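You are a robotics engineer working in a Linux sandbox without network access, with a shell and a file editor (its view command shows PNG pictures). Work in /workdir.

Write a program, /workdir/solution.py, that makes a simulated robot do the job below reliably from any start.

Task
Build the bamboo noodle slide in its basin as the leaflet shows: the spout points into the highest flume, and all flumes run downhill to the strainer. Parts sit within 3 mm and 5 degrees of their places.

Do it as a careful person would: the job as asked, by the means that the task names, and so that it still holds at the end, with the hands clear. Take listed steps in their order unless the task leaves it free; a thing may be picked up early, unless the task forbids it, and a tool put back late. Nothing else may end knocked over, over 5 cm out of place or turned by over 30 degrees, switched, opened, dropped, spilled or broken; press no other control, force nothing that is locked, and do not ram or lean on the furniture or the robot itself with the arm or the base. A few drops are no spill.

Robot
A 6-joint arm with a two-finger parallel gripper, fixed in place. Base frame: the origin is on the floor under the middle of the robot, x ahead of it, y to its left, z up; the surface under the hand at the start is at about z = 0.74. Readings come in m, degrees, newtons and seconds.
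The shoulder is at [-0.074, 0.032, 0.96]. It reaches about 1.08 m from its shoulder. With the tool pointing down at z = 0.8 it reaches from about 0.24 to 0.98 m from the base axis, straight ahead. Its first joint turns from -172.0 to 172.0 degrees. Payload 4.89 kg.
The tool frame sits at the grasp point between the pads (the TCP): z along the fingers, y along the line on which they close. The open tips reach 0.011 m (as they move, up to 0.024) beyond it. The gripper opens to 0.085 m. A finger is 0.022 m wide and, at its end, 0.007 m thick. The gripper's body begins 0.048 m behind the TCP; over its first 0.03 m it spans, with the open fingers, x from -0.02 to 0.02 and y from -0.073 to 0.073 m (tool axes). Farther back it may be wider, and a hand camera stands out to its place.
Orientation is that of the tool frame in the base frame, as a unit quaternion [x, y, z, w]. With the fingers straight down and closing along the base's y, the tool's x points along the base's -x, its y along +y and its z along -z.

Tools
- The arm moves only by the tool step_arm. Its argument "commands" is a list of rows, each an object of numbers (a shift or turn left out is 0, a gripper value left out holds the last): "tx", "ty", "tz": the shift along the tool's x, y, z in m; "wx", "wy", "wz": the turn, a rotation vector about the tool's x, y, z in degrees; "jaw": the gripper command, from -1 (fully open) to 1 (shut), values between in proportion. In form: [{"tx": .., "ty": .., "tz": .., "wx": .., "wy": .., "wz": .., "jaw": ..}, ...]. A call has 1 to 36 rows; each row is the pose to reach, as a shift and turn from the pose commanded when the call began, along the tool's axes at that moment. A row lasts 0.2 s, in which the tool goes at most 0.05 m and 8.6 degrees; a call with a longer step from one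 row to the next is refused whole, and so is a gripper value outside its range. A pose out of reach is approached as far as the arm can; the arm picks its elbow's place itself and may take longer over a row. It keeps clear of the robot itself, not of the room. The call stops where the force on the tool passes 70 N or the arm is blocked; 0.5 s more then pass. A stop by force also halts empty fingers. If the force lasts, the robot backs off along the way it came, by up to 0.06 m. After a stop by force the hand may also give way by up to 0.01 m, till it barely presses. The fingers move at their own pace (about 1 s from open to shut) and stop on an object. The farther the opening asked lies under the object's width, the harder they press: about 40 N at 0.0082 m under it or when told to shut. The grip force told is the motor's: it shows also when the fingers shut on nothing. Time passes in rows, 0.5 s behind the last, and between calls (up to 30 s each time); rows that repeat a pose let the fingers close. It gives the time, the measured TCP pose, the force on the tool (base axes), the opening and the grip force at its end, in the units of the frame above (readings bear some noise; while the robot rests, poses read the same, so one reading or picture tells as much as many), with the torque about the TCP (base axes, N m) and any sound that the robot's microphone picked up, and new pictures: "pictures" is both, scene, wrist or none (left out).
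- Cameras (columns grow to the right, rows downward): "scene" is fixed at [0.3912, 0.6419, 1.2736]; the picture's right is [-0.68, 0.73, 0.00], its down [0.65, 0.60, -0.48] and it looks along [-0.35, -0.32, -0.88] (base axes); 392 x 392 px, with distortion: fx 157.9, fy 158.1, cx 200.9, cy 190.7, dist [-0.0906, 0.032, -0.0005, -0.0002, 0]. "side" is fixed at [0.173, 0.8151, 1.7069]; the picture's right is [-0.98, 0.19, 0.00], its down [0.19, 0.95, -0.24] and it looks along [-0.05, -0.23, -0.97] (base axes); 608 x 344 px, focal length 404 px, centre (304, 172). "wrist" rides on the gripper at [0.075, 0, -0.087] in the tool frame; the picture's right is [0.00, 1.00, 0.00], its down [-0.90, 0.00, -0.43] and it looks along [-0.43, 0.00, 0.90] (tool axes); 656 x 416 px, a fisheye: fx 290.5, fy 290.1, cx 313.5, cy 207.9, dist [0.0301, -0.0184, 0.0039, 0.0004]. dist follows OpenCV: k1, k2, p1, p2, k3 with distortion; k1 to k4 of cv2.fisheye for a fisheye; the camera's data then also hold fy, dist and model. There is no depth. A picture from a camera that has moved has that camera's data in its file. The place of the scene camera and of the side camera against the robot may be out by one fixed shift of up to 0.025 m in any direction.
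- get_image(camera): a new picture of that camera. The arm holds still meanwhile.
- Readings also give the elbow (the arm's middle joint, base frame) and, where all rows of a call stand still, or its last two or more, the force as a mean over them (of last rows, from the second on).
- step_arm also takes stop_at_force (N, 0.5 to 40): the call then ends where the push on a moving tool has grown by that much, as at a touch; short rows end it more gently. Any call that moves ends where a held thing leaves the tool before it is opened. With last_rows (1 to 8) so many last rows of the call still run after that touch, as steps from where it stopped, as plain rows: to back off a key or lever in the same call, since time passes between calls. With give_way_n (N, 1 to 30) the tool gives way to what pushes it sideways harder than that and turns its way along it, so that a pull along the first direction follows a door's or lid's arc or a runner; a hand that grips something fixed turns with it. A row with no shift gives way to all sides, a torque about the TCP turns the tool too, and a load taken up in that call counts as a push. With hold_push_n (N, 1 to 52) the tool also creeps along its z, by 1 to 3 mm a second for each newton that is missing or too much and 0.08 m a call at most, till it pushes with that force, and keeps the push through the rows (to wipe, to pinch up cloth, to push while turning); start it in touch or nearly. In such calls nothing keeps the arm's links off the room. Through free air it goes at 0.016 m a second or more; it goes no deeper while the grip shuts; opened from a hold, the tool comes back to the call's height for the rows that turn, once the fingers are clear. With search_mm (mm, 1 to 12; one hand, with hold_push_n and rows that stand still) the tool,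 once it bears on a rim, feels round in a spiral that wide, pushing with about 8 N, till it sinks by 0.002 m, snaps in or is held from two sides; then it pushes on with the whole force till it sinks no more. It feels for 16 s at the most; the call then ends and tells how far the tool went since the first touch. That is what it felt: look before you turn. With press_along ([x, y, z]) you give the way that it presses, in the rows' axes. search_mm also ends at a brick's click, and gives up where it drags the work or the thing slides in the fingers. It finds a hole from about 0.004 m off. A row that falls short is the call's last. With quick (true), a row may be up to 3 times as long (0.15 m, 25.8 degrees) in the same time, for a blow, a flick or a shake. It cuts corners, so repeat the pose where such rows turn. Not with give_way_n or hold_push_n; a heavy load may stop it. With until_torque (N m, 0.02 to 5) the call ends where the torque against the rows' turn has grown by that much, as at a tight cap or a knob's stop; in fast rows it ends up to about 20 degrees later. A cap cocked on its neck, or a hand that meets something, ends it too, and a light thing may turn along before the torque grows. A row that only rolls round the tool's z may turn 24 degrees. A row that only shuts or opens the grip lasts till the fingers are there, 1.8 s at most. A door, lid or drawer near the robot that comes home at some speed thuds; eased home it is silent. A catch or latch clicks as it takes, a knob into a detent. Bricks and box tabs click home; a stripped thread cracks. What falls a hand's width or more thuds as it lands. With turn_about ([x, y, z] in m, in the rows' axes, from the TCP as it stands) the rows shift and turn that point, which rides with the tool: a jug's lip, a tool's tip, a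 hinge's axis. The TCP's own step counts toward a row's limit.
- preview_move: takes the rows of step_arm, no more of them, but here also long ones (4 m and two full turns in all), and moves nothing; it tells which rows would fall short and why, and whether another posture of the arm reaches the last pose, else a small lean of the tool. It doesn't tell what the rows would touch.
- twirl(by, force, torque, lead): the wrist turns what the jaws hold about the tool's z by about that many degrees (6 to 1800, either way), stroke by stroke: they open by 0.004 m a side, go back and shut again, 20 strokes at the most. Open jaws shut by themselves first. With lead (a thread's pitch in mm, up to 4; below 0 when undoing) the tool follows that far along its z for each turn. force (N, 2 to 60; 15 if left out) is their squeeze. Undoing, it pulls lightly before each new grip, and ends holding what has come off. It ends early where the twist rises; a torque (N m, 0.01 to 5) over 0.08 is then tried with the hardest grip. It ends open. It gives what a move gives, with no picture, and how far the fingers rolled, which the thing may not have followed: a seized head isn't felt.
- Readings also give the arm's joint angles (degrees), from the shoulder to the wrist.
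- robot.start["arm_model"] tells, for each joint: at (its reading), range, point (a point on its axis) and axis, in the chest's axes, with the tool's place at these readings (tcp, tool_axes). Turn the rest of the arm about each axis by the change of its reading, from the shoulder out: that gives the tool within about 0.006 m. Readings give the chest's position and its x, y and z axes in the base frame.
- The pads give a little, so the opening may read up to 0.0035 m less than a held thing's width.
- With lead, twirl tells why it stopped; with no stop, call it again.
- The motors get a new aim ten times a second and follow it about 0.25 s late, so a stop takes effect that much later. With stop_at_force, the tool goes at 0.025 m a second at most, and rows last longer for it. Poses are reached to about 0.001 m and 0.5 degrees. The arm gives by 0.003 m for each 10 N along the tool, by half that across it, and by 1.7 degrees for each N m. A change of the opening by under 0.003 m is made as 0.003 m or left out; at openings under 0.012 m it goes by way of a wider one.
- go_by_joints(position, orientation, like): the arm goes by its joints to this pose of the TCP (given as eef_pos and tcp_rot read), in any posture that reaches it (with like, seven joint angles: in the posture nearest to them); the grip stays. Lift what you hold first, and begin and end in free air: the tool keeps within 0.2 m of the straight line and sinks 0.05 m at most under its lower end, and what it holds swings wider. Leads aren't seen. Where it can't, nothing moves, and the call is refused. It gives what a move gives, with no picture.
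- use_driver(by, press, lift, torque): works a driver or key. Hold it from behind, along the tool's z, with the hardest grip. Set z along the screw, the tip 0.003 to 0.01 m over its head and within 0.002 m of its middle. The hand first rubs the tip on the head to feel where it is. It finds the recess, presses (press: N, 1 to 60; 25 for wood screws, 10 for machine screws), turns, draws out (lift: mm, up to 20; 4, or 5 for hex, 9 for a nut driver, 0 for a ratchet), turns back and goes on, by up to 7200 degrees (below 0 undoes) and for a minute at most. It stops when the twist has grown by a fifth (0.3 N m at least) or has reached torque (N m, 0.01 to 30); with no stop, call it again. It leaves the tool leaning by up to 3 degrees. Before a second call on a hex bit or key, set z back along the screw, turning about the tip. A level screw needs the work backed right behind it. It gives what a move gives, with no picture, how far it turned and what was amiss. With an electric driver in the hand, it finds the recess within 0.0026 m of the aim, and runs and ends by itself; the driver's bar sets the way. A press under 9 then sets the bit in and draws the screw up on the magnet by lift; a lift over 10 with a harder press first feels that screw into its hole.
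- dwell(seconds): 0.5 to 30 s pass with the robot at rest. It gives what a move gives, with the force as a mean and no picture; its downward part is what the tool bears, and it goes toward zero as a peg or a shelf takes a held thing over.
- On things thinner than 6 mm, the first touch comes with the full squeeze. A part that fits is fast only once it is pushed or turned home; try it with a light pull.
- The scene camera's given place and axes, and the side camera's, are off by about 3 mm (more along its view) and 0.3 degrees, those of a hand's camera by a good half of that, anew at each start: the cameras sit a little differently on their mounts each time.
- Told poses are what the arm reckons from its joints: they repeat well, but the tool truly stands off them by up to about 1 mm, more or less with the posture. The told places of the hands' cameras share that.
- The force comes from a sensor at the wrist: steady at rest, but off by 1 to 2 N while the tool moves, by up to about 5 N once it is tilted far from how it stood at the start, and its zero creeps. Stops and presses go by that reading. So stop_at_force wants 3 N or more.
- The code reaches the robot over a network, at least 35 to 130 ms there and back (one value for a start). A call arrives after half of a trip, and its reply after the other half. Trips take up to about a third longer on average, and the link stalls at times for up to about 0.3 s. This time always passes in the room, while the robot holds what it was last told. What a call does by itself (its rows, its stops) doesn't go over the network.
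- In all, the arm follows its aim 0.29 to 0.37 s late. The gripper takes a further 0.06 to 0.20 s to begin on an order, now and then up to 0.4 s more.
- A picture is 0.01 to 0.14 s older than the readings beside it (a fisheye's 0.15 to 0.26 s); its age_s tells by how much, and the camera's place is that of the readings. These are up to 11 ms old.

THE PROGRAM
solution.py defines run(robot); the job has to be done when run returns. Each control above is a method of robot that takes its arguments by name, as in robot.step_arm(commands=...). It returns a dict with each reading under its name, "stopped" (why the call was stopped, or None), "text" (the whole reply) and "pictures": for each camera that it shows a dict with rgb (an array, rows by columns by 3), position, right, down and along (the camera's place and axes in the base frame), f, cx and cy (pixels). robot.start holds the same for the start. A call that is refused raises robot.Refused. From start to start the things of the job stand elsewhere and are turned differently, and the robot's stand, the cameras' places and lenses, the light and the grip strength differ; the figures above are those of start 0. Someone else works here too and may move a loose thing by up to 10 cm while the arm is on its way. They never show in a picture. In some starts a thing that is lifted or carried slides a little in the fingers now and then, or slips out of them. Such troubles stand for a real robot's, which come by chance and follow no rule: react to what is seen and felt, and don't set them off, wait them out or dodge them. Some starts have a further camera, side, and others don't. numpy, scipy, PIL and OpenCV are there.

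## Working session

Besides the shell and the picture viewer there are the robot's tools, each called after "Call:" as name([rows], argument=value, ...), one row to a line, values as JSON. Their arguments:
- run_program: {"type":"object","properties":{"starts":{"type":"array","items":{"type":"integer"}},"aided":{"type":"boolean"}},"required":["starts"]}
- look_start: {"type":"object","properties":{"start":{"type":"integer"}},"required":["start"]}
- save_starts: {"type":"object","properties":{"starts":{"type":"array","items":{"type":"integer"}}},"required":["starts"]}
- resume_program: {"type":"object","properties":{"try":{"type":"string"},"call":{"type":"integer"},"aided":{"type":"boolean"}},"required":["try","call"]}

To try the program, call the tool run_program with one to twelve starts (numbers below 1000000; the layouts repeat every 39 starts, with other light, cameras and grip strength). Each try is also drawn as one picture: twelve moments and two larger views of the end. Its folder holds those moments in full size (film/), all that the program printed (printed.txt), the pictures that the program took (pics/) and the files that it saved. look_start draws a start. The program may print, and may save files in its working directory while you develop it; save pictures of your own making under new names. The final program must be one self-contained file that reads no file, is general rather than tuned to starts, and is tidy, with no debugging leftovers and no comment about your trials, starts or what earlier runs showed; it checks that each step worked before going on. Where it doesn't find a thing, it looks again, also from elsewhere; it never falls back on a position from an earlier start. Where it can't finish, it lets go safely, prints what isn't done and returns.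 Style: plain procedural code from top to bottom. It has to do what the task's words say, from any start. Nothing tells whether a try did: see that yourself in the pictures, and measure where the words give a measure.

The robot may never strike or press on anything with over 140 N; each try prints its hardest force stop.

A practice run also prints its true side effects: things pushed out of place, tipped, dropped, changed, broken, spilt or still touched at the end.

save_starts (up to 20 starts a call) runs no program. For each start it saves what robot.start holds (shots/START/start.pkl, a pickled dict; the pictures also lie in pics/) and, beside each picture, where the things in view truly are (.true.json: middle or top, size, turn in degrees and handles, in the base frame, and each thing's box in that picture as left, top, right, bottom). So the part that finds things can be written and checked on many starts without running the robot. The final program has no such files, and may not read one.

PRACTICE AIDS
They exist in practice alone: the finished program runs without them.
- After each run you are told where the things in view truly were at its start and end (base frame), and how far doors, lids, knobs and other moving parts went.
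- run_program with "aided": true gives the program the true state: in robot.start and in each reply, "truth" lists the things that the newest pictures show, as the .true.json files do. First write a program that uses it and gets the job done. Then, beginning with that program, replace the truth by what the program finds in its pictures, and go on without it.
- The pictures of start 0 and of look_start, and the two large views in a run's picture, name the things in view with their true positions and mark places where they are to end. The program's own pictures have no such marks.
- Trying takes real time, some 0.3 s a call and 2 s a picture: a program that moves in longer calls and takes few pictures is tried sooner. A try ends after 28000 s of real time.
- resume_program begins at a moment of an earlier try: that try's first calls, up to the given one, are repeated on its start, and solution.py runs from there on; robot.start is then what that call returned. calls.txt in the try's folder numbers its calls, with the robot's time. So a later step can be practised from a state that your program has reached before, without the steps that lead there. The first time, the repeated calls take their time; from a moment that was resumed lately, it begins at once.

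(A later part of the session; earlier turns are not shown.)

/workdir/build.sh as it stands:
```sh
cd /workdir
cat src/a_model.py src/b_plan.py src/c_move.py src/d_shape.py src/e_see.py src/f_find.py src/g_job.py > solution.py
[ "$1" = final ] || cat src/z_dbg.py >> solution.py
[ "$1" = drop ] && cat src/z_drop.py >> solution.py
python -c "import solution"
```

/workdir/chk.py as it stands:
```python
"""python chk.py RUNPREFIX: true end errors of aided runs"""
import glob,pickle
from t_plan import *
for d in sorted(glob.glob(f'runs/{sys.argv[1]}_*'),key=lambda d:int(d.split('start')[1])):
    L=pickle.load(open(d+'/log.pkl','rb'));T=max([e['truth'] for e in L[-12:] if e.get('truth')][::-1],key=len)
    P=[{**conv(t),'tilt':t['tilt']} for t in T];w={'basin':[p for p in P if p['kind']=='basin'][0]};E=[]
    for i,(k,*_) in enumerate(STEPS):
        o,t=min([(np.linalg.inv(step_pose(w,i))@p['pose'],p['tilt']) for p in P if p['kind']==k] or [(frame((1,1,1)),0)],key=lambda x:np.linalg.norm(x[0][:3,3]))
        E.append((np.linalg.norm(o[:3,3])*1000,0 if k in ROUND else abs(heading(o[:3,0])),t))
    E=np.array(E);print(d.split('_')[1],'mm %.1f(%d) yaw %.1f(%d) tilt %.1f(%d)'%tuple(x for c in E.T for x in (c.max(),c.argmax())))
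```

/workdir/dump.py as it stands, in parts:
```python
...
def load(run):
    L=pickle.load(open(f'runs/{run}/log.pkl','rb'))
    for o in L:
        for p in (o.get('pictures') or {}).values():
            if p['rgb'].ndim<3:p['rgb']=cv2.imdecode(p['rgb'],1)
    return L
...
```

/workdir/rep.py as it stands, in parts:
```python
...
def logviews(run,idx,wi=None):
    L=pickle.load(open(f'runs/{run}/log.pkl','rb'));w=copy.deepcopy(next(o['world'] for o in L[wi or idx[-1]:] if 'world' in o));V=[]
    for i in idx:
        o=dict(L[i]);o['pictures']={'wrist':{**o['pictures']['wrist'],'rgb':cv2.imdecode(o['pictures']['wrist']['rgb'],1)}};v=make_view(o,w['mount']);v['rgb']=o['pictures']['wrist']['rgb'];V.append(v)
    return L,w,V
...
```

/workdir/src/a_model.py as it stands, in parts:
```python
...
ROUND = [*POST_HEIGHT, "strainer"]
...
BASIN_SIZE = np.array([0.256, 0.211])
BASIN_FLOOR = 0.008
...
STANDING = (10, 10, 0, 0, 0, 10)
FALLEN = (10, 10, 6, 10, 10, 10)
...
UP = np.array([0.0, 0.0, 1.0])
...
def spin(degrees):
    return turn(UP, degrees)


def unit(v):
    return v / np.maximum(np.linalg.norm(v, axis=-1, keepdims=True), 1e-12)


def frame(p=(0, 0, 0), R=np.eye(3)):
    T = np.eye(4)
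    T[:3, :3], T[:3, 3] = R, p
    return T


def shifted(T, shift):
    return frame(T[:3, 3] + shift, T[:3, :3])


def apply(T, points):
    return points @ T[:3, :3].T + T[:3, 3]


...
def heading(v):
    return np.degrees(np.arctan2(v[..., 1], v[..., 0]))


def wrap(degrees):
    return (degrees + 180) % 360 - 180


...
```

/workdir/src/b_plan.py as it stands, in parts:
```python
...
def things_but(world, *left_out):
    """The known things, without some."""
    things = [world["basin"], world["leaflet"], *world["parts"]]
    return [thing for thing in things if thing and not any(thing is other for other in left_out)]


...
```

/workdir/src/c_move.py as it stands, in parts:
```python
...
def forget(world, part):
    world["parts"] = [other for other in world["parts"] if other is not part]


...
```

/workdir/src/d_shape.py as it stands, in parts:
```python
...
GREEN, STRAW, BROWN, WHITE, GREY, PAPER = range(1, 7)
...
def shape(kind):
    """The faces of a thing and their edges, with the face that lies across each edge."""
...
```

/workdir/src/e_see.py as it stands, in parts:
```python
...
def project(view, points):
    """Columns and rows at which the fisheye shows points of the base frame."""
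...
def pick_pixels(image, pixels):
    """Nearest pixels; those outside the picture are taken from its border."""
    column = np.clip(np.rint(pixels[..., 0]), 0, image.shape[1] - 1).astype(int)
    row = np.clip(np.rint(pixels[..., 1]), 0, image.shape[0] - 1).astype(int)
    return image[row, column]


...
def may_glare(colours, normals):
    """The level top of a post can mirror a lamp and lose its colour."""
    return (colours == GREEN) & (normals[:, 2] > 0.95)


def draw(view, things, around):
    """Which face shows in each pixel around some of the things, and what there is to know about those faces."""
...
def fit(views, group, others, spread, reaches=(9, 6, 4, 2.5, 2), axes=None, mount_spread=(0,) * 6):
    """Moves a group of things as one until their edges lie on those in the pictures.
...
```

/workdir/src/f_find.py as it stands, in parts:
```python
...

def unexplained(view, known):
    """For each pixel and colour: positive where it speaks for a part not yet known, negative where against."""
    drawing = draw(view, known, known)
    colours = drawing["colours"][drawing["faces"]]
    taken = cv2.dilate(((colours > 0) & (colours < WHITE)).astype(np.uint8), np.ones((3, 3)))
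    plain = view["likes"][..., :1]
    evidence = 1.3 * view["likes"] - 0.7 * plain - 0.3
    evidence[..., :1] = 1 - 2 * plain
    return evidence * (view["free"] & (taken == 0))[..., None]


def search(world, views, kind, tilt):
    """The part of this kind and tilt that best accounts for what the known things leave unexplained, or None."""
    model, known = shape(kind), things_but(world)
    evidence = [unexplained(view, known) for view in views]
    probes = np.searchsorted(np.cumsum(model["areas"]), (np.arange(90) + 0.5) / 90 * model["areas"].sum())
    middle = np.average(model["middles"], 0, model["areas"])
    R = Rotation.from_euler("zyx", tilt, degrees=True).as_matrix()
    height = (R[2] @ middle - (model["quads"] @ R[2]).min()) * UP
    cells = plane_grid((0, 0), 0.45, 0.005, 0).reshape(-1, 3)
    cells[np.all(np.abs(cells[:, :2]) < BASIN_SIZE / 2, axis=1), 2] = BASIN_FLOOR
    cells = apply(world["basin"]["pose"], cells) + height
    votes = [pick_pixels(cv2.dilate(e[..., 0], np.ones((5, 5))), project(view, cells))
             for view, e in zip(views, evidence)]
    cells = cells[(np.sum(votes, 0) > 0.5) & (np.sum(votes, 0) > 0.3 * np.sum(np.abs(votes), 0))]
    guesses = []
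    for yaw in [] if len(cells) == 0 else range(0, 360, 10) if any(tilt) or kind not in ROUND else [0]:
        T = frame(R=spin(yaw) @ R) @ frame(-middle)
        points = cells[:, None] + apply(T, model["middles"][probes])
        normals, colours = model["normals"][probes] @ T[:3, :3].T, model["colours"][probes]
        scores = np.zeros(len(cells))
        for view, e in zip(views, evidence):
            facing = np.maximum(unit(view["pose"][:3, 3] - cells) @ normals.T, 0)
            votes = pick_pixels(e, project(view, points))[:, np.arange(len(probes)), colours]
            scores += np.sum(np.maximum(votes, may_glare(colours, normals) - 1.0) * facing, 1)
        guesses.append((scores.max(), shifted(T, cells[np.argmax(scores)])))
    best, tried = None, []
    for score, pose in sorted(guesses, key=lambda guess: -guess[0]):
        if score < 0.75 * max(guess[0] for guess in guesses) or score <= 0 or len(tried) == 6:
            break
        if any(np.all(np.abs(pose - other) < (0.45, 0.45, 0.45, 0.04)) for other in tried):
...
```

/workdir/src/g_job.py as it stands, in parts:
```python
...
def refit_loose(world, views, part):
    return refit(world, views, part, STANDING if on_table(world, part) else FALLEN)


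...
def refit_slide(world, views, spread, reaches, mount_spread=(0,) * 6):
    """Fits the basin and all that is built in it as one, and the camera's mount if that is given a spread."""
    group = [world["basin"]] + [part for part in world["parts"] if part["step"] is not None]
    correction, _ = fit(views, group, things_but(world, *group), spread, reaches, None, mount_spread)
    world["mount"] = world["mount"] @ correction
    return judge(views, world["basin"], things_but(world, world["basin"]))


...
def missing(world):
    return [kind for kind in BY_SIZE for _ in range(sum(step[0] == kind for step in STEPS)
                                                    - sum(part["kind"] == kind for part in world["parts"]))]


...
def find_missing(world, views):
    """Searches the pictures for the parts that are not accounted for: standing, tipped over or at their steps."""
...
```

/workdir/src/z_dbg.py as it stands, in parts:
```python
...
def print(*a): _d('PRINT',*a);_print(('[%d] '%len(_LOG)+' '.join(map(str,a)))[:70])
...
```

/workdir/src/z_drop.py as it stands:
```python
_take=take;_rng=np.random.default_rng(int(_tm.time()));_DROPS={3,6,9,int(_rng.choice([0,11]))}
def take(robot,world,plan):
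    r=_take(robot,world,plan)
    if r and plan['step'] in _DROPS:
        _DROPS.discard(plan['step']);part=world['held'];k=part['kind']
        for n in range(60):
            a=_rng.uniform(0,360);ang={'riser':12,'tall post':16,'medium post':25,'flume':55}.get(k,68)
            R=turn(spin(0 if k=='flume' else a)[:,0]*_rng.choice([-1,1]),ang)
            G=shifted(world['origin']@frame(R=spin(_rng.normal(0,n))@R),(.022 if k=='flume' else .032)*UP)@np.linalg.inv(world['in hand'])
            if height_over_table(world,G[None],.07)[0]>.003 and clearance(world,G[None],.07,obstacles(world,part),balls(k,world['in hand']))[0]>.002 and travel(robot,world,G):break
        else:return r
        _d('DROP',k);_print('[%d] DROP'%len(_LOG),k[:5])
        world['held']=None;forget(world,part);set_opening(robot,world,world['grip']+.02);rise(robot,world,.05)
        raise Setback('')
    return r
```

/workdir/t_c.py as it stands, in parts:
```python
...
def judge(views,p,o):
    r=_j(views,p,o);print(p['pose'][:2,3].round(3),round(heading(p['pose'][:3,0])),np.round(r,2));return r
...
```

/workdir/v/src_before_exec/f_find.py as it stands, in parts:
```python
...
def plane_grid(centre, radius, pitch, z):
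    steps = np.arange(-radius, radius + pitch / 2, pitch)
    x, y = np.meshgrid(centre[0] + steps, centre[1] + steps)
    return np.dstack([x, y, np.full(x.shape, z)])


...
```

View /workdir/v/s.png

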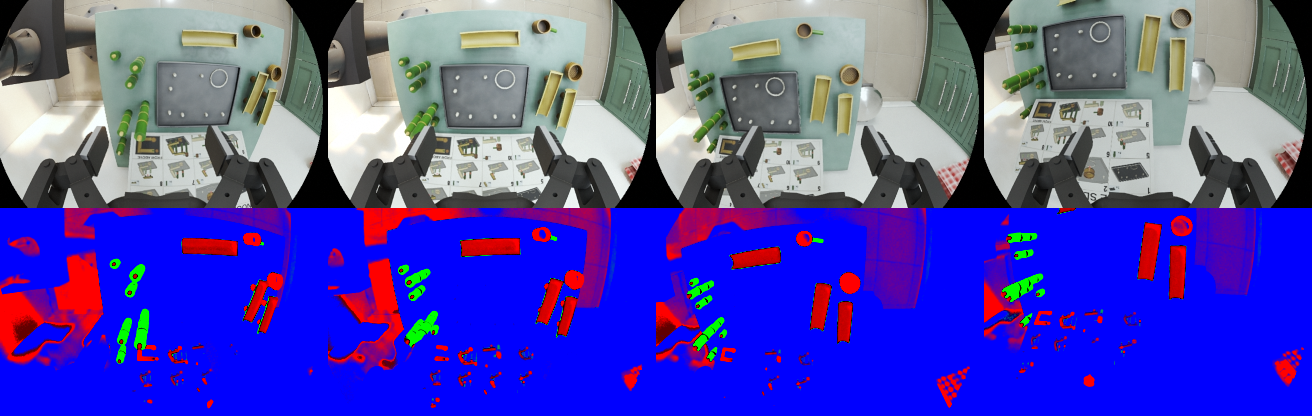

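```bash
cd /workdir && cp src/f_find.py /tmp/f_find_old.py && python - <<'E'
s=open('src/f_find.py').read()
old=s[s.index('def unexplained'):]
new='''def unexplained(view, known):
    """For each pixel and colour: positive where it speaks for a part not yet known, negative where against.

    Wide patches of a colour, such as a floor beyond the table, count for little.
    """
    drawing = draw(view, known, known)
    colours = drawing["colours"][drawing["faces"]]
    taken = cv2.dilate(((colours > 0) & (colours < WHITE)).astype(np.uint8), np.ones((3, 3)))
    plain = view["likes"][..., :1]
    evidence = 1.3 * view["likes"] - 0.7 * plain - 0.3
    evidence[..., :1] = 1 - 2 * plain
    evidence *= (view["free"] & (taken == 0))[..., None]
    in_favour = np.maximum(evidence, 0)
    return evidence - 0.8 * in_favour * cv2.blur(in_favour, (61, 61))


def search(world, views, kind, tilt):
    """The part of this kind and tilt that best accounts for what the known things leave unexplained, or None."""
    model, known = shape(kind), things_but(world)
    evidence = [unexplained(view, known) for view in views]
    probes = np.searchsorted(np.cumsum(model["areas"]), (np.arange(90) + 0.5) / 90 * model["areas"].sum())
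    middle = np.average(model["middles"], 0, model["areas"])
    R = Rotation.from_euler("zyx", tilt, degrees=True).as_matrix()
    height = (R[2] @ middle - (model["quads"] @ R[2]).min()) * UP
    cells = plane_grid((0, 0), 0.45, 0.005, 0).reshape(-1, 3)
    cells[np.all(np.abs(cells[:, :2]) < BASIN_SIZE / 2, axis=1), 2] = BASIN_FLOOR
    cells = apply(world["basin"]["pose"], cells) + height
    votes = [pick_pixels(cv2.dilate(e[..., 0], np.ones((5, 5))), project(view, cells))
             for view, e in zip(views, evidence)]
    cells = cells[(np.sum(votes, 0) > 0.3) & (np.sum(votes, 0) > 0.25 * np.sum(np.abs(votes), 0))]
    yaws = np.arange(0, 360, 10 if any(tilt) or kind not in ROUND else 360)
    turned = [frame(R=spin(yaw) @ R) @ frame(-middle) for yaw in yaws]
    scores = np.zeros((len(yaws), len(cells)))
    for row, T in zip(scores, turned):
        points = cells[:, None] + apply(T, model["middles"][probes])
        normals, colours = model["normals"][probes] @ T[:3, :3].T, model["colours"][probes]
        for view, e in zip(views, evidence):
            facing = np.maximum(unit(view["pose"][:3, 3] - cells) @ normals.T, 0)
            votes = pick_pixels(e, project(view, points))[:, np.arange(len(probes)), colours]
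            row += np.sum(np.maximum(votes, may_glare(colours, normals) - 1.0) * facing, 1)
    finds, least = [], 0
    for _ in range(8):
        if scores.max(initial=0) <= least:
            break
        row, cell = np.unravel_index(np.argmax(scores), scores.shape)
        part = {"kind": kind, "pose": shifted(turned[row], cells[cell]), "step": None}
        fit(views, [part], known, FALLEN if any(tilt) else STANDING, (7, 5, 3, 2), frame(cells[cell]))
        pixels, coloured, outlined = judge(views, part, known)
        if pixels > 300 and coloured > 0.6 and outlined > 0.4:
            finds.append({**part, "rating": coloured * outlined})
            least = max(least, 0.75 * scores[row, cell])
        settled = (np.abs(wrap(yaws - yaws[row])) < 30) | (outlined < 0.25)
        scores[np.outer(settled, np.linalg.norm(cells - cells[cell], axis=1) < 0.04)] = 0
    return max(finds, key=lambda part: part["rating"], default=None)
'''
open('src/f_find.py','w').write(s.replace(old,new))
E
cat > t_s.py <<'E'
from rep import *
import rep
# first survey of logged runs, against the truth
for d in sorted(glob.glob(sys.argv[1]+'/log.pkl'))[int(sys.argv[2])::2]:
    run=d[5:-8];L=pickle.load(open(d,'rb'))
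    idx=[i for i,o in enumerate(L) if 'pictures' in o and 'survey' in o['tag']][:5]
    L,w,V=logviews(run,idx);t=time.process_time()
    refit_slide(w,V,(3,3,0,0,0,1),(5,3,2));find_missing(w,V)
    T=[t for i in idx for t in L[i].get('truth') or []];bad=[]
    for p in w['parts']:
        C=[u for u in T if p['kind'].split()[0] in u['name']]
        e=min(np.linalg.norm(np.array(u['centre'][:2])-spin(u['yaw'])[:2,0]*.0145*('cup' in u['name'])-p['pose'][:2,3])+(0 if p['kind'] in ROUND else abs(wrap(u['yaw']-heading(p['pose'][:3,0])))/2000) for u in C)
        if e>.006:bad.append((p['kind'],round(e*1000)))
    print(run[9:],missing(w) or '',bad or '','%.2f'%min(p['rating'] for p in w['parts']),'%.0fs;'%(time.process_time()-t),end=' ',flush=True)
E
export OMP_NUM_THREADS=1 OPENBLAS_NUM_THREADS=1; (python t_s.py 'runs/02[89]_*' 0 > /tmp/a0 2>&1 & python t_s.py 'runs/02[89]_*' 1 > /tmp/a1 2>&1; wait); cat /tmp/a0 /tmp/a1; echo; head -c 1500 t_fall3.py
```

```text
1008   0.61 16s; 1011   0.67 19s; 22   0.63 19s; 1013   0.70 27s; 1015   0.64 15s; 1017   0.72 19s; 1019   0.59 19s; 1021   0.64 16s; 1023   0.70 16s; 101   0.65 19s; 123   0.60 25s; 6   0.66 16s; 1014   0.60 12s; 1016   0.57 16s; 1018   0.66 12s; 1020   0.66 39s; 1022   0.58 15s; 1024   0.66 15s; 
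from t_fall import *
def P(w,i):return plan_step(w,i) or plan_detour(w,i) or plan_clearing(w,i)
for s in map(int,sys.argv[1:]):
    rng=np.random.default_rng(s);w=mkworld(truth(s));out=[];t0=time.time()
    for i,(k,_,_,yaw) in enumerate(STEPS):
        for n in range(4):
            c=P(w,i)
            p=c['part']
            if c['step'] is not None:
                w2=copy.deepcopy(w);q=w2['parts'][[x is p for x in w['parts']].index(True)];T=lie(w2,q,rng)
                if T is not None:
                    q['pose']=T;w2['parts']=[x for x in w2['parts'] if x is q or x['kind']!=k or x['step'] is not None]
                    for m in range(7):
                        d=P(w2,i)
                        if not d or d['step'] is not None:break
                        d['part']['pose']=d['goal'];d['part']['step']=None;w2['tool']=shifted(d['goal']@d['hold'],UP*HOVER)
                    if not d or d['step'] is None:
                        holds,width,_=grasps(k,True,False);Q=T@holds;low=height_over_table(w2,Q,width+APPROACH)>.003;g=arm_posture(w2,Q)[0]
                        gp=room_above(w2,Q,width+APPROACH,obstacles(w2,q),-Q[:,:3,2])
                        out.append('%s:X%d(%d/%d/%d)'%(k[:2],m,low.sum(),(low&g).sum(),(gp>.002).sum()))
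                    else: out.append('%s:%d'%(k[:2],m))
            p['pose']=c['goal'];p['step']=c['step'];w['tool']=shifted(c['goal']@c['hold'],UP*HOVER)
            if c['step'] is not None:break
    print(s,' '.join(out),'%.0fs'%(time.
```

```bash
cd /workdir && cat > t_s2.py <<'E'
from rep import *
import rep
new=rep.search;ns=dict(rep.__dict__);exec(open('/tmp/f_find_old.py').read(),ns);old=ns['search']
for d in sorted(glob.glob('runs/01[4-9]_*/log.pkl')+glob.glob('runs/02*/log.pkl'))[int(sys.argv[1])::2]:
    run=d[5:-8];L=pickle.load(open(d,'rb'));done=0
    for i,o in enumerate(L):
        if 'pictures' in o and 'survey' in o['tag'] and 'survey' not in L[i-2]['tag'] and 'world' in o and o['world']['parts'] and missing(o['world']) and done<2:
            idx=[j for j in range(i,min(i+14,len(L))) if 'pictures' in L[j] and 'survey' in L[j]['tag']][:5]
            _,w,V=logviews(run,idx);w.setdefault('kit area',1);done+=1
            refit_slide(w,V,(3,3,0,0,0,1),(5,3,2))
            for p in w['parts']:
                if p['step'] is None and not refit_loose(w,V,p):forget(w,p)
            out=[]
            for f in(old,new):
                rep.search=f;u=copy.deepcopy(w);n=len(u['parts']);t=time.process_time();find_missing(u,V)
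                out.append(' '.join('%s%s z%.1f r%.2f'%(p['kind'][:3],(apply(p['pose'],.02*UP)[:2]*1000).round().astype(int),p['pose'][2,2],p['rating']) for p in u['parts'][n:])+(' MISS' if missing(u) else '')+' %.0fs'%(time.process_time()-t))
            print(run,i,' | '.join(out),flush=True)
E
export OMP_NUM_THREADS=1 OPENBLAS_NUM_THREADS=1; (timeout 560 python t_s2.py 0 > /tmp/a0 2>&1 & timeout 560 python t_s2.py 1 > /tmp/a1 2>&1; wait); cat /tmp/a0 /tmp/a1 | cut -c1-220
```

```text
014_start6 256 tal[171 352] z0.0 r0.82 9s | tal[171 352] z0.0 r0.82 9s
015_start6 2 tal[171 352] z0.0 r0.82 9s | tal[171 352] z0.0 r0.82 9s
016_start31 125 flu[666 404] z1.0 r0.68 17s | flu[666 404] z1.0 r0.68 19s
016_start31 309 flu[687 445] z1.0 r0.70 9s | flu[687 445] z1.0 r0.70 10s
018_start28 2 sho[341 272] z-0.0 r0.80 7s | sho[341 272] z-0.0 r0.80 7s
022_start101 191 tal[364 487] z0.0 r0.72 5s | tal[364 487] z0.0 r0.72 5s
022_start95 187 tal[121 410] z-0.0 r0.79 10s | tal[121 410] z-0.0 r0.79 11s
014_start2 148 med[439  61] z1.0 r0.74 4s | med[439  61] z1.0 r0.74 5s
014_start22 152 tal[243 356] z1.0 r0.81 11s | tal[243 356] z1.0 r0.81 11s
016_start30 58 tal[245 320] z-0.0 r0.83 sho[303 255] z0.0 r0.85 14s | tal[245 320] z-0.0 r0.83 sho[303 254] z0.0 r0.85 14s
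016_start30 299 flu[314 792] z1.0 r0.82 9s | flu[314 792] z1.0 r0.82 10s
017_start28 2 sho[341 272] z-0.0 r0.80 6s | sho[341 272] z-0.0 r0.79 7s
020_start43 146 ris[207 342] z1.0 r0.70 8s | ris[207 342] z1.0 r0.70 8s
020_start43 276 spo[ 20 726] z1.0 r0.77 20s | spo[ 20 726] z1.0 r0.77 23s
029_start1020 258  MISS 23s | spo[ 26 698] z1.0 r0.66 24s
```

```bash
cd /workdir && sh build.sh && python -c "import ast;ast.parse(open('solution.py').read())"
```

```text
(no output)
```

Call:
run_program(starts=[1025,1026,1027,1028,1029,1030,1031,1032,1033,1034,1035,1036], aided=true)

```text
start 1025: the program ran to its end; ended at 551 s after 298 calls; force stops 0; side effects: none; picture: runs/030_start1025/film.png
truly, at the start (base frame, m): somen slide basin middle [0.57, 0.36, 0.75], turned -133.0 degrees; short bamboo post middle [0.348, 0.394, 0.759], turned 132.0 degrees; short bamboo post middle [0.275, 0.328, 0.759], turned 146.0 degrees; bamboo flume middle [0.443, 0.498, 0.765], turned -137.0 degrees; medium bamboo post middle [0.515, 0.065, 0.78], turned -151.0 degrees; medium bamboo post middle [0.458, 0.207, 0.78], turned 33.0 degrees; bamboo flume middle [0.679, 0.51, 0.765], turned -42.0 degrees; tall bamboo post middle [0.392, 0.3, 0.801], turned -147.0 degrees; tall bamboo post middle [0.378, 0.239, 0.801], turned -132.0 degrees; bamboo flume middle [0.751, 0.547, 0.765], turned -55.0 degrees; bamboo riser middle [0.424, 0.124, 0.829], turned -114.0 degrees; spout cup middle [0.549, 0.582, 0.763], turned -132.0 degrees; noodle strainer middle [0.608, 0.671, 0.757], turned 68.0 degrees; slide leaflet middle [0.731, 0.195, 0.873], turned -135.0 degrees
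truly, at the end (base frame, m): somen slide basin middle [0.57, 0.36, 0.75], turned -133.0 degrees; short bamboo post middle [0.467, 0.35, 0.767], turned 119.0 degrees; short bamboo post middle [0.521, 0.409, 0.767], turned 133.0 degrees; bamboo flume middle [0.52, 0.288, 0.843], turned 137.0 degrees; medium bamboo post middle [0.549, 0.26, 0.788], turned -133.0 degrees; medium bamboo post middle [0.491, 0.314, 0.788], turned 68.0 degrees; bamboo flume middle [0.494, 0.38, 0.801], turned 47.0 degrees; tall bamboo post middle [0.584, 0.285, 0.809], turned -174.0 degrees; tall bamboo post middle [0.638, 0.343, 0.809], turned -125.0 degrees; bamboo flume middle [0.61, 0.314, 0.885], turned -133.0 degrees; bamboo riser middle [0.68, 0.387, 0.837], turned -92.0 degrees; spout cup middle [0.669, 0.377, 0.939], turned -133.0 degrees; noodle strainer middle [0.565, 0.447, 0.765], turned 56.0 degrees; slide leaflet middle [0.731, 0.195, 0.873], turned -135.0 degrees

start 1026: the program ran to its end; ended at 657 s after 326 calls; force stops 0; side effects: none; picture: runs/030_start1026/film.png
truly, at the start (base frame, m): somen slide basin middle [0.297, 0.566, 0.75], turned -92.0 degrees; short bamboo post middle [0.194, 0.375, 0.759], turned -106.0 degrees; short bamboo post middle [0.249, 0.348, 0.759], turned 104.0 degrees; bamboo flume middle [0.114, 0.464, 0.765], turned -97.0 degrees; medium bamboo post middle [0.357, 0.342, 0.78], turned 134.0 degrees; medium bamboo post middle [0.077, 0.329, 0.78], turned -35.0 degrees; bamboo flume middle [0.278, 0.755, 0.765], turned -5.0 degrees; tall bamboo post middle [0.259, 0.399, 0.801], turned -80.0 degrees; tall bamboo post middle [0.301, 0.346, 0.801], turned -67.0 degrees; bamboo flume middle [0.351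, 0.823, 0.765], turned -2.0 degrees; bamboo riser middle [0.338, 0.293, 0.829], turned -89.0 degrees; spout cup middle [0.112, 0.753, 0.763], turned -104.0 degrees; noodle strainer middle [0.183, 0.836, 0.757], turned 88.0 degrees; slide leaflet middle [0.531, 0.562, 0.873], turned -89.0 degrees
truly, at the end (base frame, m): somen slide basin middle [0.297, 0.566, 0.75], turned -92.0 degrees; short bamboo post middle [0.226, 0.491, 0.767], turned -114.0 degrees; short bamboo post middle [0.229, 0.57, 0.767], turned 132.0 degrees; bamboo flume middle [0.228, 0.531, 0.801], turned 87.0 degrees; medium bamboo post middle [0.347, 0.475, 0.788], turned 148.0 degrees; medium bamboo post middle [0.267, 0.479, 0.788], turned -37.0 degrees; bamboo flume middle [0.308, 0.477, 0.843], turned 177.0 degrees; tall bamboo post middle [0.357, 0.517, 0.809], turned -99.0 degrees; tall bamboo post middle [0.361, 0.597, 0.809], turned -56.0 degrees; bamboo flume middle [0.359, 0.556, 0.885], turned -93.0 degrees; bamboo riser middle [0.363, 0.658, 0.837], turned -66.0 degrees; spout cup middle [0.363, 0.643, 0.939], turned -93.0 degrees; noodle strainer middle [0.238, 0.628, 0.765], turned 55.0 degrees; slide leaflet middle [0.531, 0.562, 0.873], turned -89.0 degrees
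[46] Setback: the short post is gone from its place.

start 1027: the program ran to its end; ended at 585 s after 300 calls; force stops 0; side effects: none; picture: runs/030_start1027/film.png
truly, at the start (base frame, m): somen slide basin middle [0.194, 0.612, 0.75], turned 96.0 degrees; short bamboo post middle [0.296, 0.432, 0.759], turned -84.0 degrees; short bamboo post middle [0.015, 0.427, 0.759], turned -133.0 degrees; bamboo flume middle [0.019, 0.598, 0.765], turned -87.0 degrees; medium bamboo post middle [-0.041, 0.554, 0.78], turned 142.0 degrees; medium bamboo post middle [0.023, 0.366, 0.78], turned -174.0 degrees; bamboo flume middle [0.195, 0.79, 0.765], turned 0.0 degrees; tall bamboo post middle [0.08, 0.436, 0.801], turned -122.0 degrees; tall bamboo post middle [0.115, 0.35, 0.801], turned -69.0 degrees; bamboo flume middle [0.263, 0.869, 0.765], turned -1.0 degrees; bamboo riser middle [0.273, 0.348, 0.829], turned -81.0 degrees; spout cup middle [0.019, 0.725, 0.763], turned 150.0 degrees; noodle strainer middle [-0.018, 0.82, 0.757], turned -38.0 degrees
truly, at the end (base frame, m): somen slide basin middle [0.194, 0.613, 0.75], turned 96.0 degrees; short bamboo post middle [0.254, 0.697, 0.767], turned -64.0 degrees; short bamboo post middle [0.262, 0.617, 0.767], turned 173.0 degrees; bamboo flume middle [0.171, 0.699, 0.843], turned 6.0 degrees; medium bamboo post middle [0.132, 0.695, 0.788], turned 131.0 degrees; medium bamboo post middle [0.211, 0.702, 0.788], turned 180.0 degrees; bamboo flume middle [0.258, 0.657, 0.801], turned -84.0 degrees; tall bamboo post middle [0.128, 0.652, 0.809], turned -94.0 degrees; tall bamboo post middle [0.136, 0.572, 0.809], turned -63.0 degrees; bamboo flume middle [0.132, 0.613, 0.885],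 turned 95.0 degrees; bamboo riser middle [0.141, 0.512, 0.837], turned -45.0 degrees; spout cup middle [0.14, 0.527, 0.939], turned 96.0 degrees; noodle strainer middle [0.262, 0.56, 0.765], turned -76.0 degrees; slide leaflet middle [0.428, 0.592, 0.873], turned -90.0 degrees

start 1028: the program ran to its end; ended at 558 s after 302 calls; force stops 0; side effects: none; picture: runs/030_start1028/film.png
truly, at the start (base frame, m): somen slide basin middle [0.533, 0.351, 0.75], turned 44.0 degrees; short bamboo post middle [0.25, 0.289, 0.759], turned 139.0 degrees; short bamboo post middle [0.352, 0.232, 0.759], turned 46.0 degrees; bamboo flume middle [0.335, 0.395, 0.765], turned -136.0 degrees; medium bamboo post middle [0.397, 0.206, 0.78], turned 14.0 degrees; medium bamboo post middle [0.382, 0.153, 0.78], turned -40.0 degrees; bamboo flume middle [0.685, 0.444, 0.765], turned -47.0 degrees; tall bamboo post middle [0.452, 0.176, 0.801], turned -125.0 degrees; tall bamboo post middle [0.334, 0.292, 0.801], turned -112.0 degrees; bamboo flume middle [0.725, 0.518, 0.765], turned 134.0 degrees; bamboo riser middle [0.358, 0.099, 0.829], turned -143.0 degrees; spout cup middle [0.434, 0.503, 0.763], turned -140.0 degrees; noodle strainer middle [0.512, 0.56, 0.757], turned -32.0 degrees; slide leaflet middle [0.696, 0.16, 0.873], turned -135.0 degrees
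truly, at the end (base frame, m): somen slide basin middle [0.533, 0.351, 0.75], turned 44.0 degrees; short bamboo post middle [0.637, 0.357, 0.767], turned 124.0 degrees; short bamboo post middle [0.579, 0.301, 0.767], turned 121.0 degrees; bamboo flume middle [0.587, 0.422, 0.843], turned -46.0 degrees; medium bamboo post middle [0.615, 0.393, 0.788], turned 45.0 degrees; medium bamboo post middle [0.559, 0.451, 0.788], turned -11.0 degrees; bamboo flume middle [0.608, 0.328, 0.801], turned -136.0 degrees; tall bamboo post middle [0.523, 0.428, 0.809], turned -96.0 degrees; tall bamboo post middle [0.466, 0.372, 0.809], turned -117.0 degrees; bamboo flume middle [0.495, 0.4, 0.885], turned 44.0 degrees; bamboo riser middle [0.422, 0.329, 0.837], turned -112.0 degrees; spout cup middle [0.433, 0.34, 0.939], turned 44.0 degrees; noodle strainer middle [0.534, 0.266, 0.765], turned -62.0 degrees; slide leaflet middle [0.696, 0.16, 0.873], turned -135.0 degrees

start 1029: the program ran to its end; ended at 605 s after 304 calls; force stops 0; side effects: none; picture: runs/030_start1029/film.png
truly, at the start (base frame, m): somen slide basin middle [0.207, 0.643, 0.75], turned -91.0 degrees; short bamboo post middle [0.04, 0.524, 0.759], turned 41.0 degrees; short bamboo post middle [0.015, 0.395, 0.759], turned -105.0 degrees; bamboo flume middle [0.012, 0.646, 0.765], turned -89.0 degrees; medium bamboo post middle [-0.02, 0.51, 0.78], turned 30.0 degrees; medium bamboo post middle [0.068, 0.443, 0.78], turned 3.0 degrees; bamboo flume middle [0.182, 0.825, 0.765], turned 169.0 degrees; tall bamboo post middle [0.151, 0.449, 0.801], turned -104.0 degrees; tall bamboo post middle [0.162, 0.382, 0.801], turned -110.0 degrees; bamboo flume middle [0.202, 0.907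, 0.765], turned 3.0 degrees; bamboo riser middle [0.276, 0.425, 0.829], turned -113.0 degrees; spout cup middle [0.046, 0.83, 0.763], turned -176.0 degrees; noodle strainer middle [0.0, 0.903, 0.757], turned 89.0 degrees
truly, at the end (base frame, m): somen slide basin middle [0.207, 0.643, 0.75], turned -91.0 degrees; short bamboo post middle [0.137, 0.567, 0.767], turned 26.0 degrees; short bamboo post middle [0.138, 0.647, 0.767], turned -103.0 degrees; bamboo flume middle [0.219, 0.556, 0.843], turned 179.0 degrees; medium bamboo post middle [0.259, 0.555, 0.788], turned 0.0 degrees; medium bamboo post middle [0.179, 0.556, 0.788], turned 17.0 degrees; bamboo flume middle [0.138, 0.608, 0.801], turned 89.0 degrees; tall bamboo post middle [0.268, 0.596, 0.809], turned -118.0 degrees; tall bamboo post middle [0.269, 0.676, 0.809], turned -98.0 degrees; bamboo flume middle [0.269, 0.637, 0.885], turned -91.0 degrees; bamboo riser middle [0.271, 0.737, 0.837], turned -105.0 degrees; spout cup middle [0.271, 0.722, 0.939], turned -92.0 degrees; noodle strainer middle [0.146, 0.704, 0.765], turned 72.0 degrees; slide leaflet middle [0.429, 0.655, 0.873], turned -90.0 degrees

start 1030: the program ran to its end; ended at 592 s after 301 calls; force stops 0; side effects: none; picture: runs/030_start1030/film.png
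truly, at the start (base frame, m): somen slide basin middle [0.188, 0.657, 0.75], turned -100.0 degrees; short bamboo post middle [0.147, 0.469, 0.759], turned 175.0 degrees; short bamboo post middle [0.028, 0.534, 0.759], turned 6.0 degrees; bamboo flume middle [0.012, 0.665, 0.765], turned -89.0 degrees; medium bamboo post middle [0.286, 0.465, 0.78], turned 58.0 degrees; medium bamboo post middle [0.018, 0.415, 0.78], turned -88.0 degrees; bamboo flume middle [0.201, 0.848, 0.765], turned 3.0 degrees; tall bamboo post middle [0.205, 0.461, 0.801], turned -108.0 degrees; tall bamboo post middle [0.157, 0.412, 0.801], turned -82.0 degrees; bamboo flume middle [0.203, 0.92, 0.765], turned 2.0 degrees; bamboo riser middle [0.218, 0.383, 0.829], turned -104.0 degrees; spout cup middle [-0.02, 0.81, 0.763], turned 16.0 degrees; noodle strainer middle [0.008, 0.912, 0.757], turned -176.0 degrees
truly, at the end (base frame, m): somen slide basin middle [0.188, 0.657, 0.75], turned -100.0 degrees; short bamboo post middle [0.121, 0.671, 0.767], turned 119.0 degrees; short bamboo post middle [0.107, 0.593, 0.767], turned -4.0 degrees; bamboo flume middle [0.186, 0.568, 0.843], turned 170.0 degrees; medium bamboo post middle [0.147, 0.575, 0.788], turned 94.0 degrees; medium bamboo post middle [0.226, 0.561, 0.788], turned -99.0 degrees; bamboo flume middle [0.114, 0.632, 0.801], turned 80.0 degrees; tall bamboo post middle [0.241, 0.6, 0.809], turned -106.0 degrees; tall bamboo post middle [0.255, 0.679, 0.809], turned -77.0 degrees; bamboo flume middle [0.248, 0.639, 0.885], turned -101.0 degrees; bamboo riser middle [0.266, 0.739, 0.837], turned -102.0 degrees; spout cup middle [0.264, 0.724, 0.939], turned -100.0 degrees; noodle strainer middle [0.137, 0.726, 0.765], turned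 173.0 degrees; slide leaflet middle [0.436, 0.629, 0.873], turned -90.0 degrees

start 1031: the program ran to its end; ended at 601 s after 303 calls; force stops 0; side effects: none; picture: runs/030_start1031/film.png
truly, at the start (base frame, m): somen slide basin middle [0.247, 0.597, 0.75], turned -94.0 degrees; short bamboo post middle [0.066, 0.44, 0.759], turned 35.0 degrees; short bamboo post middle [0.241, 0.399, 0.759], turned 17.0 degrees; bamboo flume middle [0.076, 0.558, 0.765], turned -87.0 degrees; medium bamboo post middle [0.455, 0.34, 0.78], turned -101.0 degrees; medium bamboo post middle [0.078, 0.704, 0.78], turned -1.0 degrees; bamboo flume middle [0.206, 0.791, 0.765], turned -8.0 degrees; tall bamboo post middle [0.171, 0.41, 0.801], turned -101.0 degrees; tall bamboo post middle [0.264, 0.344, 0.801], turned -76.0 degrees; bamboo flume middle [0.231, 0.87, 0.765], turned -2.0 degrees; bamboo riser middle [0.347, 0.401, 0.829], turned -105.0 degrees; spout cup middle [0.012, 0.725, 0.763], turned -93.0 degrees; noodle strainer middle [0.034, 0.837, 0.757], turned -176.0 degrees; slide leaflet middle [0.482, 0.61, 0.873], turned -89.0 degrees
truly, at the end (base frame, m): somen slide basin middle [0.247, 0.597, 0.75], turned -94.0 degrees; short bamboo post middle [0.173, 0.524, 0.767], turned 12.0 degrees; short bamboo post middle [0.178, 0.604, 0.767], turned 44.0 degrees; bamboo flume middle [0.254, 0.508, 0.843], turned 176.0 degrees; medium bamboo post middle [0.294, 0.506, 0.788], turned -75.0 degrees; medium bamboo post middle [0.215, 0.511, 0.788], turned -22.0 degrees; bamboo flume middle [0.175, 0.564, 0.801], turned 86.0 degrees; tall bamboo post middle [0.305, 0.547, 0.809], turned -122.0 degrees; tall bamboo post middle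 [0.311, 0.626, 0.809], turned -52.0 degrees; bamboo flume middle [0.308, 0.586, 0.885], turned -94.0 degrees; bamboo riser middle [0.314, 0.687, 0.837], turned -83.0 degrees; spout cup middle [0.314, 0.672, 0.939], turned -95.0 degrees; noodle strainer middle [0.189, 0.66, 0.765], turned 166.0 degrees; slide leaflet middle [0.482, 0.61, 0.873], turned -89.0 degrees

start 1032: the program ran to its end; ended at 588 s after 302 calls; force stops 0; side effects: none; picture: runs/030_start1032/film.png
truly, at the start (base frame, m): somen slide basin middle [0.298, 0.538, 0.75], turned -84.0 degrees; short bamboo post middle [0.143, 0.459, 0.759], turned -106.0 degrees; short bamboo post middle [0.126, 0.304, 0.759], turned -15.0 degrees; bamboo flume middle [0.085, 0.526, 0.765], turned -90.0 degrees; medium bamboo post middle [0.25, 0.363, 0.78], turned 62.0 degrees; medium bamboo post middle [0.168, 0.36, 0.78], turned 14.0 degrees; bamboo flume middle [0.235, 0.74, 0.765], turned -14.0 degrees; tall bamboo post middle [0.306, 0.366, 0.801], turned -102.0 degrees; tall bamboo post middle [0.257, 0.289, 0.801], turned -116.0 degrees; bamboo flume middle [0.336, 0.822, 0.765], turned 2.0 degrees; bamboo riser middle [0.321, 0.319, 0.829], turned -71.0 degrees; spout cup middle [0.102, 0.656, 0.763], turned 46.0 degrees; noodle strainer middle [0.122, 0.832, 0.757], turned -65.0 degrees; slide leaflet middle [0.529, 0.555, 0.873], turned -90.0 degrees
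truly, at the end (base frame, m): somen slide basin middle [0.298, 0.538, 0.75], turned -85.0 degrees; short bamboo post middle [0.237, 0.454, 0.767], turned -115.0 degrees; short bamboo post middle [0.229, 0.534, 0.767], turned -9.0 degrees; bamboo flume middle [0.32, 0.452, 0.843], turned -175.0 degrees; medium bamboo post middle [0.36, 0.456, 0.788], turned 66.0 degrees; medium bamboo post middle [0.28, 0.449, 0.788], turned 4.0 degrees; bamboo flume middle [0.234, 0.494, 0.801], turned 96.0 degrees; tall bamboo post middle [0.364, 0.499, 0.809], turned -113.0 degrees; tall bamboo post middle [0.356, 0.578, 0.809], turned -95.0 degrees; bamboo flume middle [0.36, 0.539, 0.885], turned -84.0 degrees; bamboo riser middle [0.35, 0.639, 0.837], turned -52.0 degrees; spout cup middle [0.351, 0.625, 0.939], turned -84.0 degrees; noodle strainer middle [0.23, 0.592, 0.765], turned -103.0 degrees; slide leaflet middle [0.529, 0.555, 0.873], turned -90.0 degrees

start 1033: the program ran to its end; ended at 649 s after 321 calls; force stops 0; side effects: none; picture: runs/030_start1033/film.png
truly, at the start (base frame, m): somen slide basin middle [0.193, 0.56, 0.75], turned -91.0 degrees; short bamboo post middle [0.048, 0.337, 0.759], turned -92.0 degrees; short bamboo post middle [0.111, 0.293, 0.759], turned 86.0 degrees; bamboo flume middle [0.004, 0.506, 0.765], turned -89.0 degrees; medium bamboo post middle [-0.02, 0.615, 0.78], turned 131.0 degrees; medium bamboo post middle [0.279, 0.349, 0.78], turned 156.0 degrees; bamboo flume middle [0.2, 0.734, 0.765], turned 0.0 degrees; tall bamboo post middle [0.125, 0.389, 0.801], turned -68.0 degrees; tall bamboo post middle [0.172, 0.355, 0.801], turned -85.0 degrees; bamboo flume middle [0.201, 0.818, 0.765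], turned 6.0 degrees; bamboo riser middle [0.268, 0.291, 0.829], turned -98.0 degrees; spout cup middle [0.028, 0.696, 0.763], turned 9.0 degrees; noodle strainer middle [0.022, 0.779, 0.757], turned -173.0 degrees
truly, at the end (base frame, m): somen slide basin middle [0.193, 0.56, 0.75], turned -91.0 degrees; short bamboo post middle [0.124, 0.564, 0.767], turned -24.0 degrees; short bamboo post middle [0.122, 0.484, 0.767], turned 99.0 degrees; bamboo flume middle [0.204, 0.472, 0.843], turned 179.0 degrees; medium bamboo post middle [0.164, 0.473, 0.788], turned 172.0 degrees; medium bamboo post middle [0.244, 0.471, 0.788], turned 170.0 degrees; bamboo flume middle [0.123, 0.524, 0.801], turned 88.0 degrees; tall bamboo post middle [0.253, 0.512, 0.809], turned -83.0 degrees; tall bamboo post middle [0.255, 0.592, 0.809], turned -74.0 degrees; bamboo flume middle [0.254, 0.553, 0.885], turned -92.0 degrees; bamboo riser middle [0.257, 0.654, 0.837], turned -92.0 degrees; spout cup middle [0.257, 0.639, 0.939], turned -92.0 degrees; noodle strainer middle [0.132, 0.621, 0.765], turned 169.0 degrees; slide leaflet middle [0.424, 0.568, 0.873], turned -92.0 degrees
[46] Setback: the short post is gone from its place.

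start 1034: the program ran to its end; ended at 589 s after 306 calls; force stops 0; side effects: none; picture: runs/030_start1034/film.png
truly, at the start (base frame, m): somen slide basin middle [0.23, 0.603, 0.75], turned -90.0 degrees; short bamboo post middle [0.403, 0.364, 0.759], turned -178.0 degrees; short bamboo post middle [0.044, 0.408, 0.759], turned 45.0 degrees; bamboo flume middle [0.048, 0.575, 0.765], turned -125.0 degrees; medium bamboo post middle [0.189, 0.41, 0.78], turned -179.0 degrees; medium bamboo post middle [0.055, 0.343, 0.78], turned -108.0 degrees; bamboo flume middle [0.265, 0.791, 0.765], turned -12.0 degrees; tall bamboo post middle [0.144, 0.409, 0.801], turned -105.0 degrees; tall bamboo post middle [0.297, 0.433, 0.801], turned -64.0 degrees; bamboo flume middle [0.167, 0.871, 0.765], turned -3.0 degrees; bamboo riser middle [0.276, 0.373, 0.829], turned -75.0 degrees; spout cup middle [0.065, 0.763, 0.763], turned -128.0 degrees; noodle strainer middle [0.042, 0.87, 0.757], turned 0.0 degrees; slide leaflet middle [0.469, 0.616, 0.873], turned -88.0 degrees
truly, at the end (base frame, m): somen slide basin middle [0.23, 0.603, 0.75], turned -90.0 degrees; short bamboo post middle [0.161, 0.605, 0.767], turned -148.0 degrees; short bamboo post middle [0.161, 0.525, 0.767], turned 15.0 degrees; bamboo flume middle [0.243, 0.515, 0.843], turned -180.0 degrees; medium bamboo post middle [0.203, 0.515, 0.788], turned 163.0 degrees; medium bamboo post middle [0.283, 0.515, 0.788], turned -121.0 degrees; bamboo flume middle [0.161, 0.565, 0.801], turned 90.0 degrees; tall bamboo post middle [0.291, 0.637, 0.809], turned -108.0 degrees; tall bamboo post middle [0.291, 0.557, 0.809], turned -51.0 degrees; bamboo flume middle [0.291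, 0.596, 0.885], turned -91.0 degrees; bamboo riser middle [0.291, 0.698, 0.837], turned -80.0 degrees; spout cup middle [0.292, 0.683, 0.939], turned -90.0 degrees; noodle strainer middle [0.167, 0.662, 0.765], turned -15.0 degrees; slide leaflet middle [0.469, 0.616, 0.873], turned -88.0 degrees

start 1035: the program ran to its end; ended at 717 s after 337 calls; force stops 0; side effects: none; picture: runs/030_start1035/film.png
truly, at the start (base frame, m): somen slide basin middle [0.238, 0.532, 0.75], turned -86.0 degrees; short bamboo post middle [0.11, 0.346, 0.759], turned 90.0 degrees; short bamboo post middle [0.087, 0.4, 0.759], turned -155.0 degrees; bamboo flume middle [0.067, 0.548, 0.765], turned -98.0 degrees; medium bamboo post middle [0.049, 0.312, 0.78], turned -170.0 degrees; medium bamboo post middle [0.018, 0.367, 0.78], turned 65.0 degrees; bamboo flume middle [0.183, 0.726, 0.765], turned 17.0 degrees; tall bamboo post middle [0.263, 0.331, 0.801], turned -92.0 degrees; tall bamboo post middle [0.173, 0.333, 0.801], turned -105.0 degrees; bamboo flume middle [0.256, 0.823, 0.765], turned -6.0 degrees; bamboo riser middle [0.342, 0.289, 0.829], turned -92.0 degrees; spout cup middle [0.04, 0.691, 0.763], turned -89.0 degrees; noodle strainer middle [0.107, 0.847, 0.757], turned -153.0 degrees; slide leaflet middle [0.482, 0.569, 0.873], turned -91.0 degrees
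truly, at the end (base frame, m): somen slide basin middle [0.238, 0.532, 0.75], turned -86.0 degrees; short bamboo post middle [0.17, 0.529, 0.767], turned -27.0 degrees; short bamboo post middle [0.175, 0.449, 0.767], turned -167.0 degrees; bamboo flume middle [0.172, 0.49, 0.801], turned 94.0 degrees; medium bamboo post middle [0.298, 0.448, 0.788], turned 164.0 degrees; medium bamboo post middle [0.218, 0.442, 0.788], turned 83.0 degrees; bamboo flume middle [0.258, 0.444, 0.843], turned -176.0 degrees; tall bamboo post middle [0.297, 0.569, 0.809], turned -75.0 degrees; tall bamboo post middle [0.303, 0.49, 0.809], turned -113.0 degrees; bamboo flume middle [0.3, 0.53, 0.885], turned -86.0 degrees; bamboo riser middle [0.293, 0.63, 0.837], turned -71.0 degrees; spout cup middle [0.294, 0.616, 0.939], turned -86.0 degrees; noodle strainer middle [0.171, 0.587, 0.765], turned -163.0 degrees; slide leaflet middle [0.482, 0.569, 0.873], turned -91.0 degrees
[247] Setback: the spout cup is gone from its place.

start 1036: the program ran to its end; ended at 562 s after 301 calls; force stops 0; side effects: none; picture: runs/030_start1036/film.png
truly, at the start (base frame, m): somen slide basin middle [0.238, 0.533, 0.75], turned -81.0 degrees; short bamboo post middle [0.077, 0.264, 0.759], turned -99.0 degrees; short bamboo post middle [0.033, 0.421, 0.759], turned -130.0 degrees; bamboo flume middle [0.058, 0.541, 0.765], turned -101.0 degrees; medium bamboo post middle [0.436, 0.298, 0.78], turned 116.0 degrees; medium bamboo post middle [0.093, 0.341, 0.78], turned 9.0 degrees; bamboo flume middle [0.272, 0.728, 0.765], turned -8.0 degrees; tall bamboo post middle [0.24, 0.358, 0.801], turned -109.0 degrees; tall bamboo post middle [0.161, 0.311, 0.801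], turned -111.0 degrees; bamboo flume middle [0.255, 0.804, 0.765], turned -3.0 degrees; bamboo riser middle [0.331, 0.338, 0.829], turned -61.0 degrees; spout cup middle [0.056, 0.731, 0.763], turned -54.0 degrees; noodle strainer middle [0.109, 0.828, 0.757], turned -63.0 degrees; slide leaflet middle [0.482, 0.557, 0.873], turned -89.0 degrees
truly, at the end (base frame, m): somen slide basin middle [0.238, 0.533, 0.75], turned -81.0 degrees; short bamboo post middle [0.17, 0.525, 0.767], turned -59.0 degrees; short bamboo post middle [0.183, 0.446, 0.767], turned -151.0 degrees; bamboo flume middle [0.265, 0.448, 0.843], turned -171.0 degrees; medium bamboo post middle [0.305, 0.455, 0.788], turned 138.0 degrees; medium bamboo post middle [0.226, 0.443, 0.788], turned 1.0 degrees; bamboo flume middle [0.176, 0.485, 0.801], turned 99.0 degrees; tall bamboo post middle [0.306, 0.497, 0.809], turned -111.0 degrees; tall bamboo post middle [0.294, 0.576, 0.809], turned -99.0 degrees; bamboo flume middle [0.3, 0.536, 0.885], turned -81.0 degrees; bamboo riser middle [0.285, 0.637, 0.837], turned -39.0 degrees; spout cup middle [0.287, 0.622, 0.939], turned -82.0 degrees; noodle strainer middle [0.167, 0.583, 0.765], turned -83.0 degrees; slide leaflet middle [0.482, 0.557, 0.873], turned -89.0 degrees
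```

```bash
cd /workdir; python chk.py 030 2>&1 | cut -c1-100; grep -c 'search.* None' runs/030_*/dbg.txt | tr '\n' ' ' | sed 's/runs.030_start//g;s/.dbg.txt//g'; echo; grep -h 'refit.*False' runs/030_*/dbg.txt | cut -c1-120 | head; grep -h 'nudge' runs/0{29,30}_*/dbg.txt | grep -vc 'nudge \[0. 0. 0.\]'; grep -h '^cpu' runs/030_*/dbg.txt | tr '\n' ' '; sh build.sh final; python -m pyflakes solution.py 2>&1 | head; awk 'length>120' solution.py | wc -l; wc -l solution.py
```

```text
start1025 mm 1.9(6) yaw 0.0(6) tilt 0.0(0)
start1026 mm 2.0(11) yaw 1.0(6) tilt 0.0(0)
start1027 mm 1.3(4) yaw 1.0(9) tilt 0.0(0)
start1028 mm 1.0(11) yaw 0.0(3) tilt 0.0(0)
start1029 mm 1.8(3) yaw 1.0(11) tilt 0.0(0)
start1030 mm 1.8(11) yaw 1.0(9) tilt 0.0(0)
start1031 mm 1.5(10) yaw 1.0(11) tilt 0.0(0)
start1032 mm 2.4(11) yaw 1.0(3) tilt 0.0(0)
start1033 mm 1.8(1) yaw 1.0(3) tilt 0.0(0)
start1034 mm 1.4(9) yaw 1.0(9) tilt 0.0(0)
start1035 mm 1.3(8) yaw 0.0(3) tilt 0.0(0)
start1036 mm 1.5(0) yaw 1.0(11) tilt 0.0(0)
1025:0 1026:0 1027:0 1028:0 1029:0 1030:0 1031:0 1032:0 1033:0 1034:0 1035:1 1036:0 
      refit short post False 1538 0.00 0.00 d [-0.0, 0.0, 0.0, 0.0, -0.0, -0.0] err [-54.9, 27.5, -0.0]  tilt 0/0.0
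      refit short post False 940 0.00 0.00 d [-0.0, 0.0, 0.0, 0.0, -0.0, -0.0] err [-54.9, 27.5, -0.0]  tilt 0/0.0
      refit short post False 984 0.00 0.00 d [0.0, 0.0, 0.0, -0.0, -0.0, -0.0] err [-23.8, 143.6, 8.0]  tilt 0/0.0
      refit short post False 1009 0.00 0.00 d [0.0, 0.0, 0.0, -0.0, -0.0, -0.0] err [-20.1, 223.5, 8.0]  tilt 0/0.0
      refit short post False 1109 0.00 0.00 d [0.0, -0.0, 0.0, 0.0, 0.0, 0.0] err [-41.1, -41.6, -0.0]  tilt 0/0.0
      refit short post False 956 0.00 0.00 d [0.0, -0.0, 0.0, 0.0, 0.0, 0.0] err [-41.1, -41.6, -0.0]  tilt 0/0.0
      refit short post False 971 0.00 0.00 d [0.0, 0.0, 0.0, 0.0, -0.0, 0.0] err [33.0, 104.8, 8.0]  tilt 0/0.0
      refit short post False 995 0.00 0.00 d [0.0, -0.0, 0.0, 0.0, -0.0, 0.0] err [35.2, 184.8, 8.0]  tilt 0/0.0
      refit spout cup False 5503 0.00 0.00 d [-0.0, 0.0, 0.0, -0.0, 0.0, 0.0] err [5.3, 87.8, 0.0] 0.5 tilt 0/0.0
      refit spout cup False 3588 0.00 0.00 d [-0.0, 0.0, 0.0, -0.0, 0.0, 0.0] err [5.3, 87.8, 0.0] 0.5 tilt 0/0.0
0
cpu 81 cpu 112 cpu 102 cpu 87 cpu 88 cpu 88 cpu 113 cpu 88 cpu 139 cpu 94 cpu 112 cpu 99 
python3.13: No module named pyflakes
0
1525 solution.py
```

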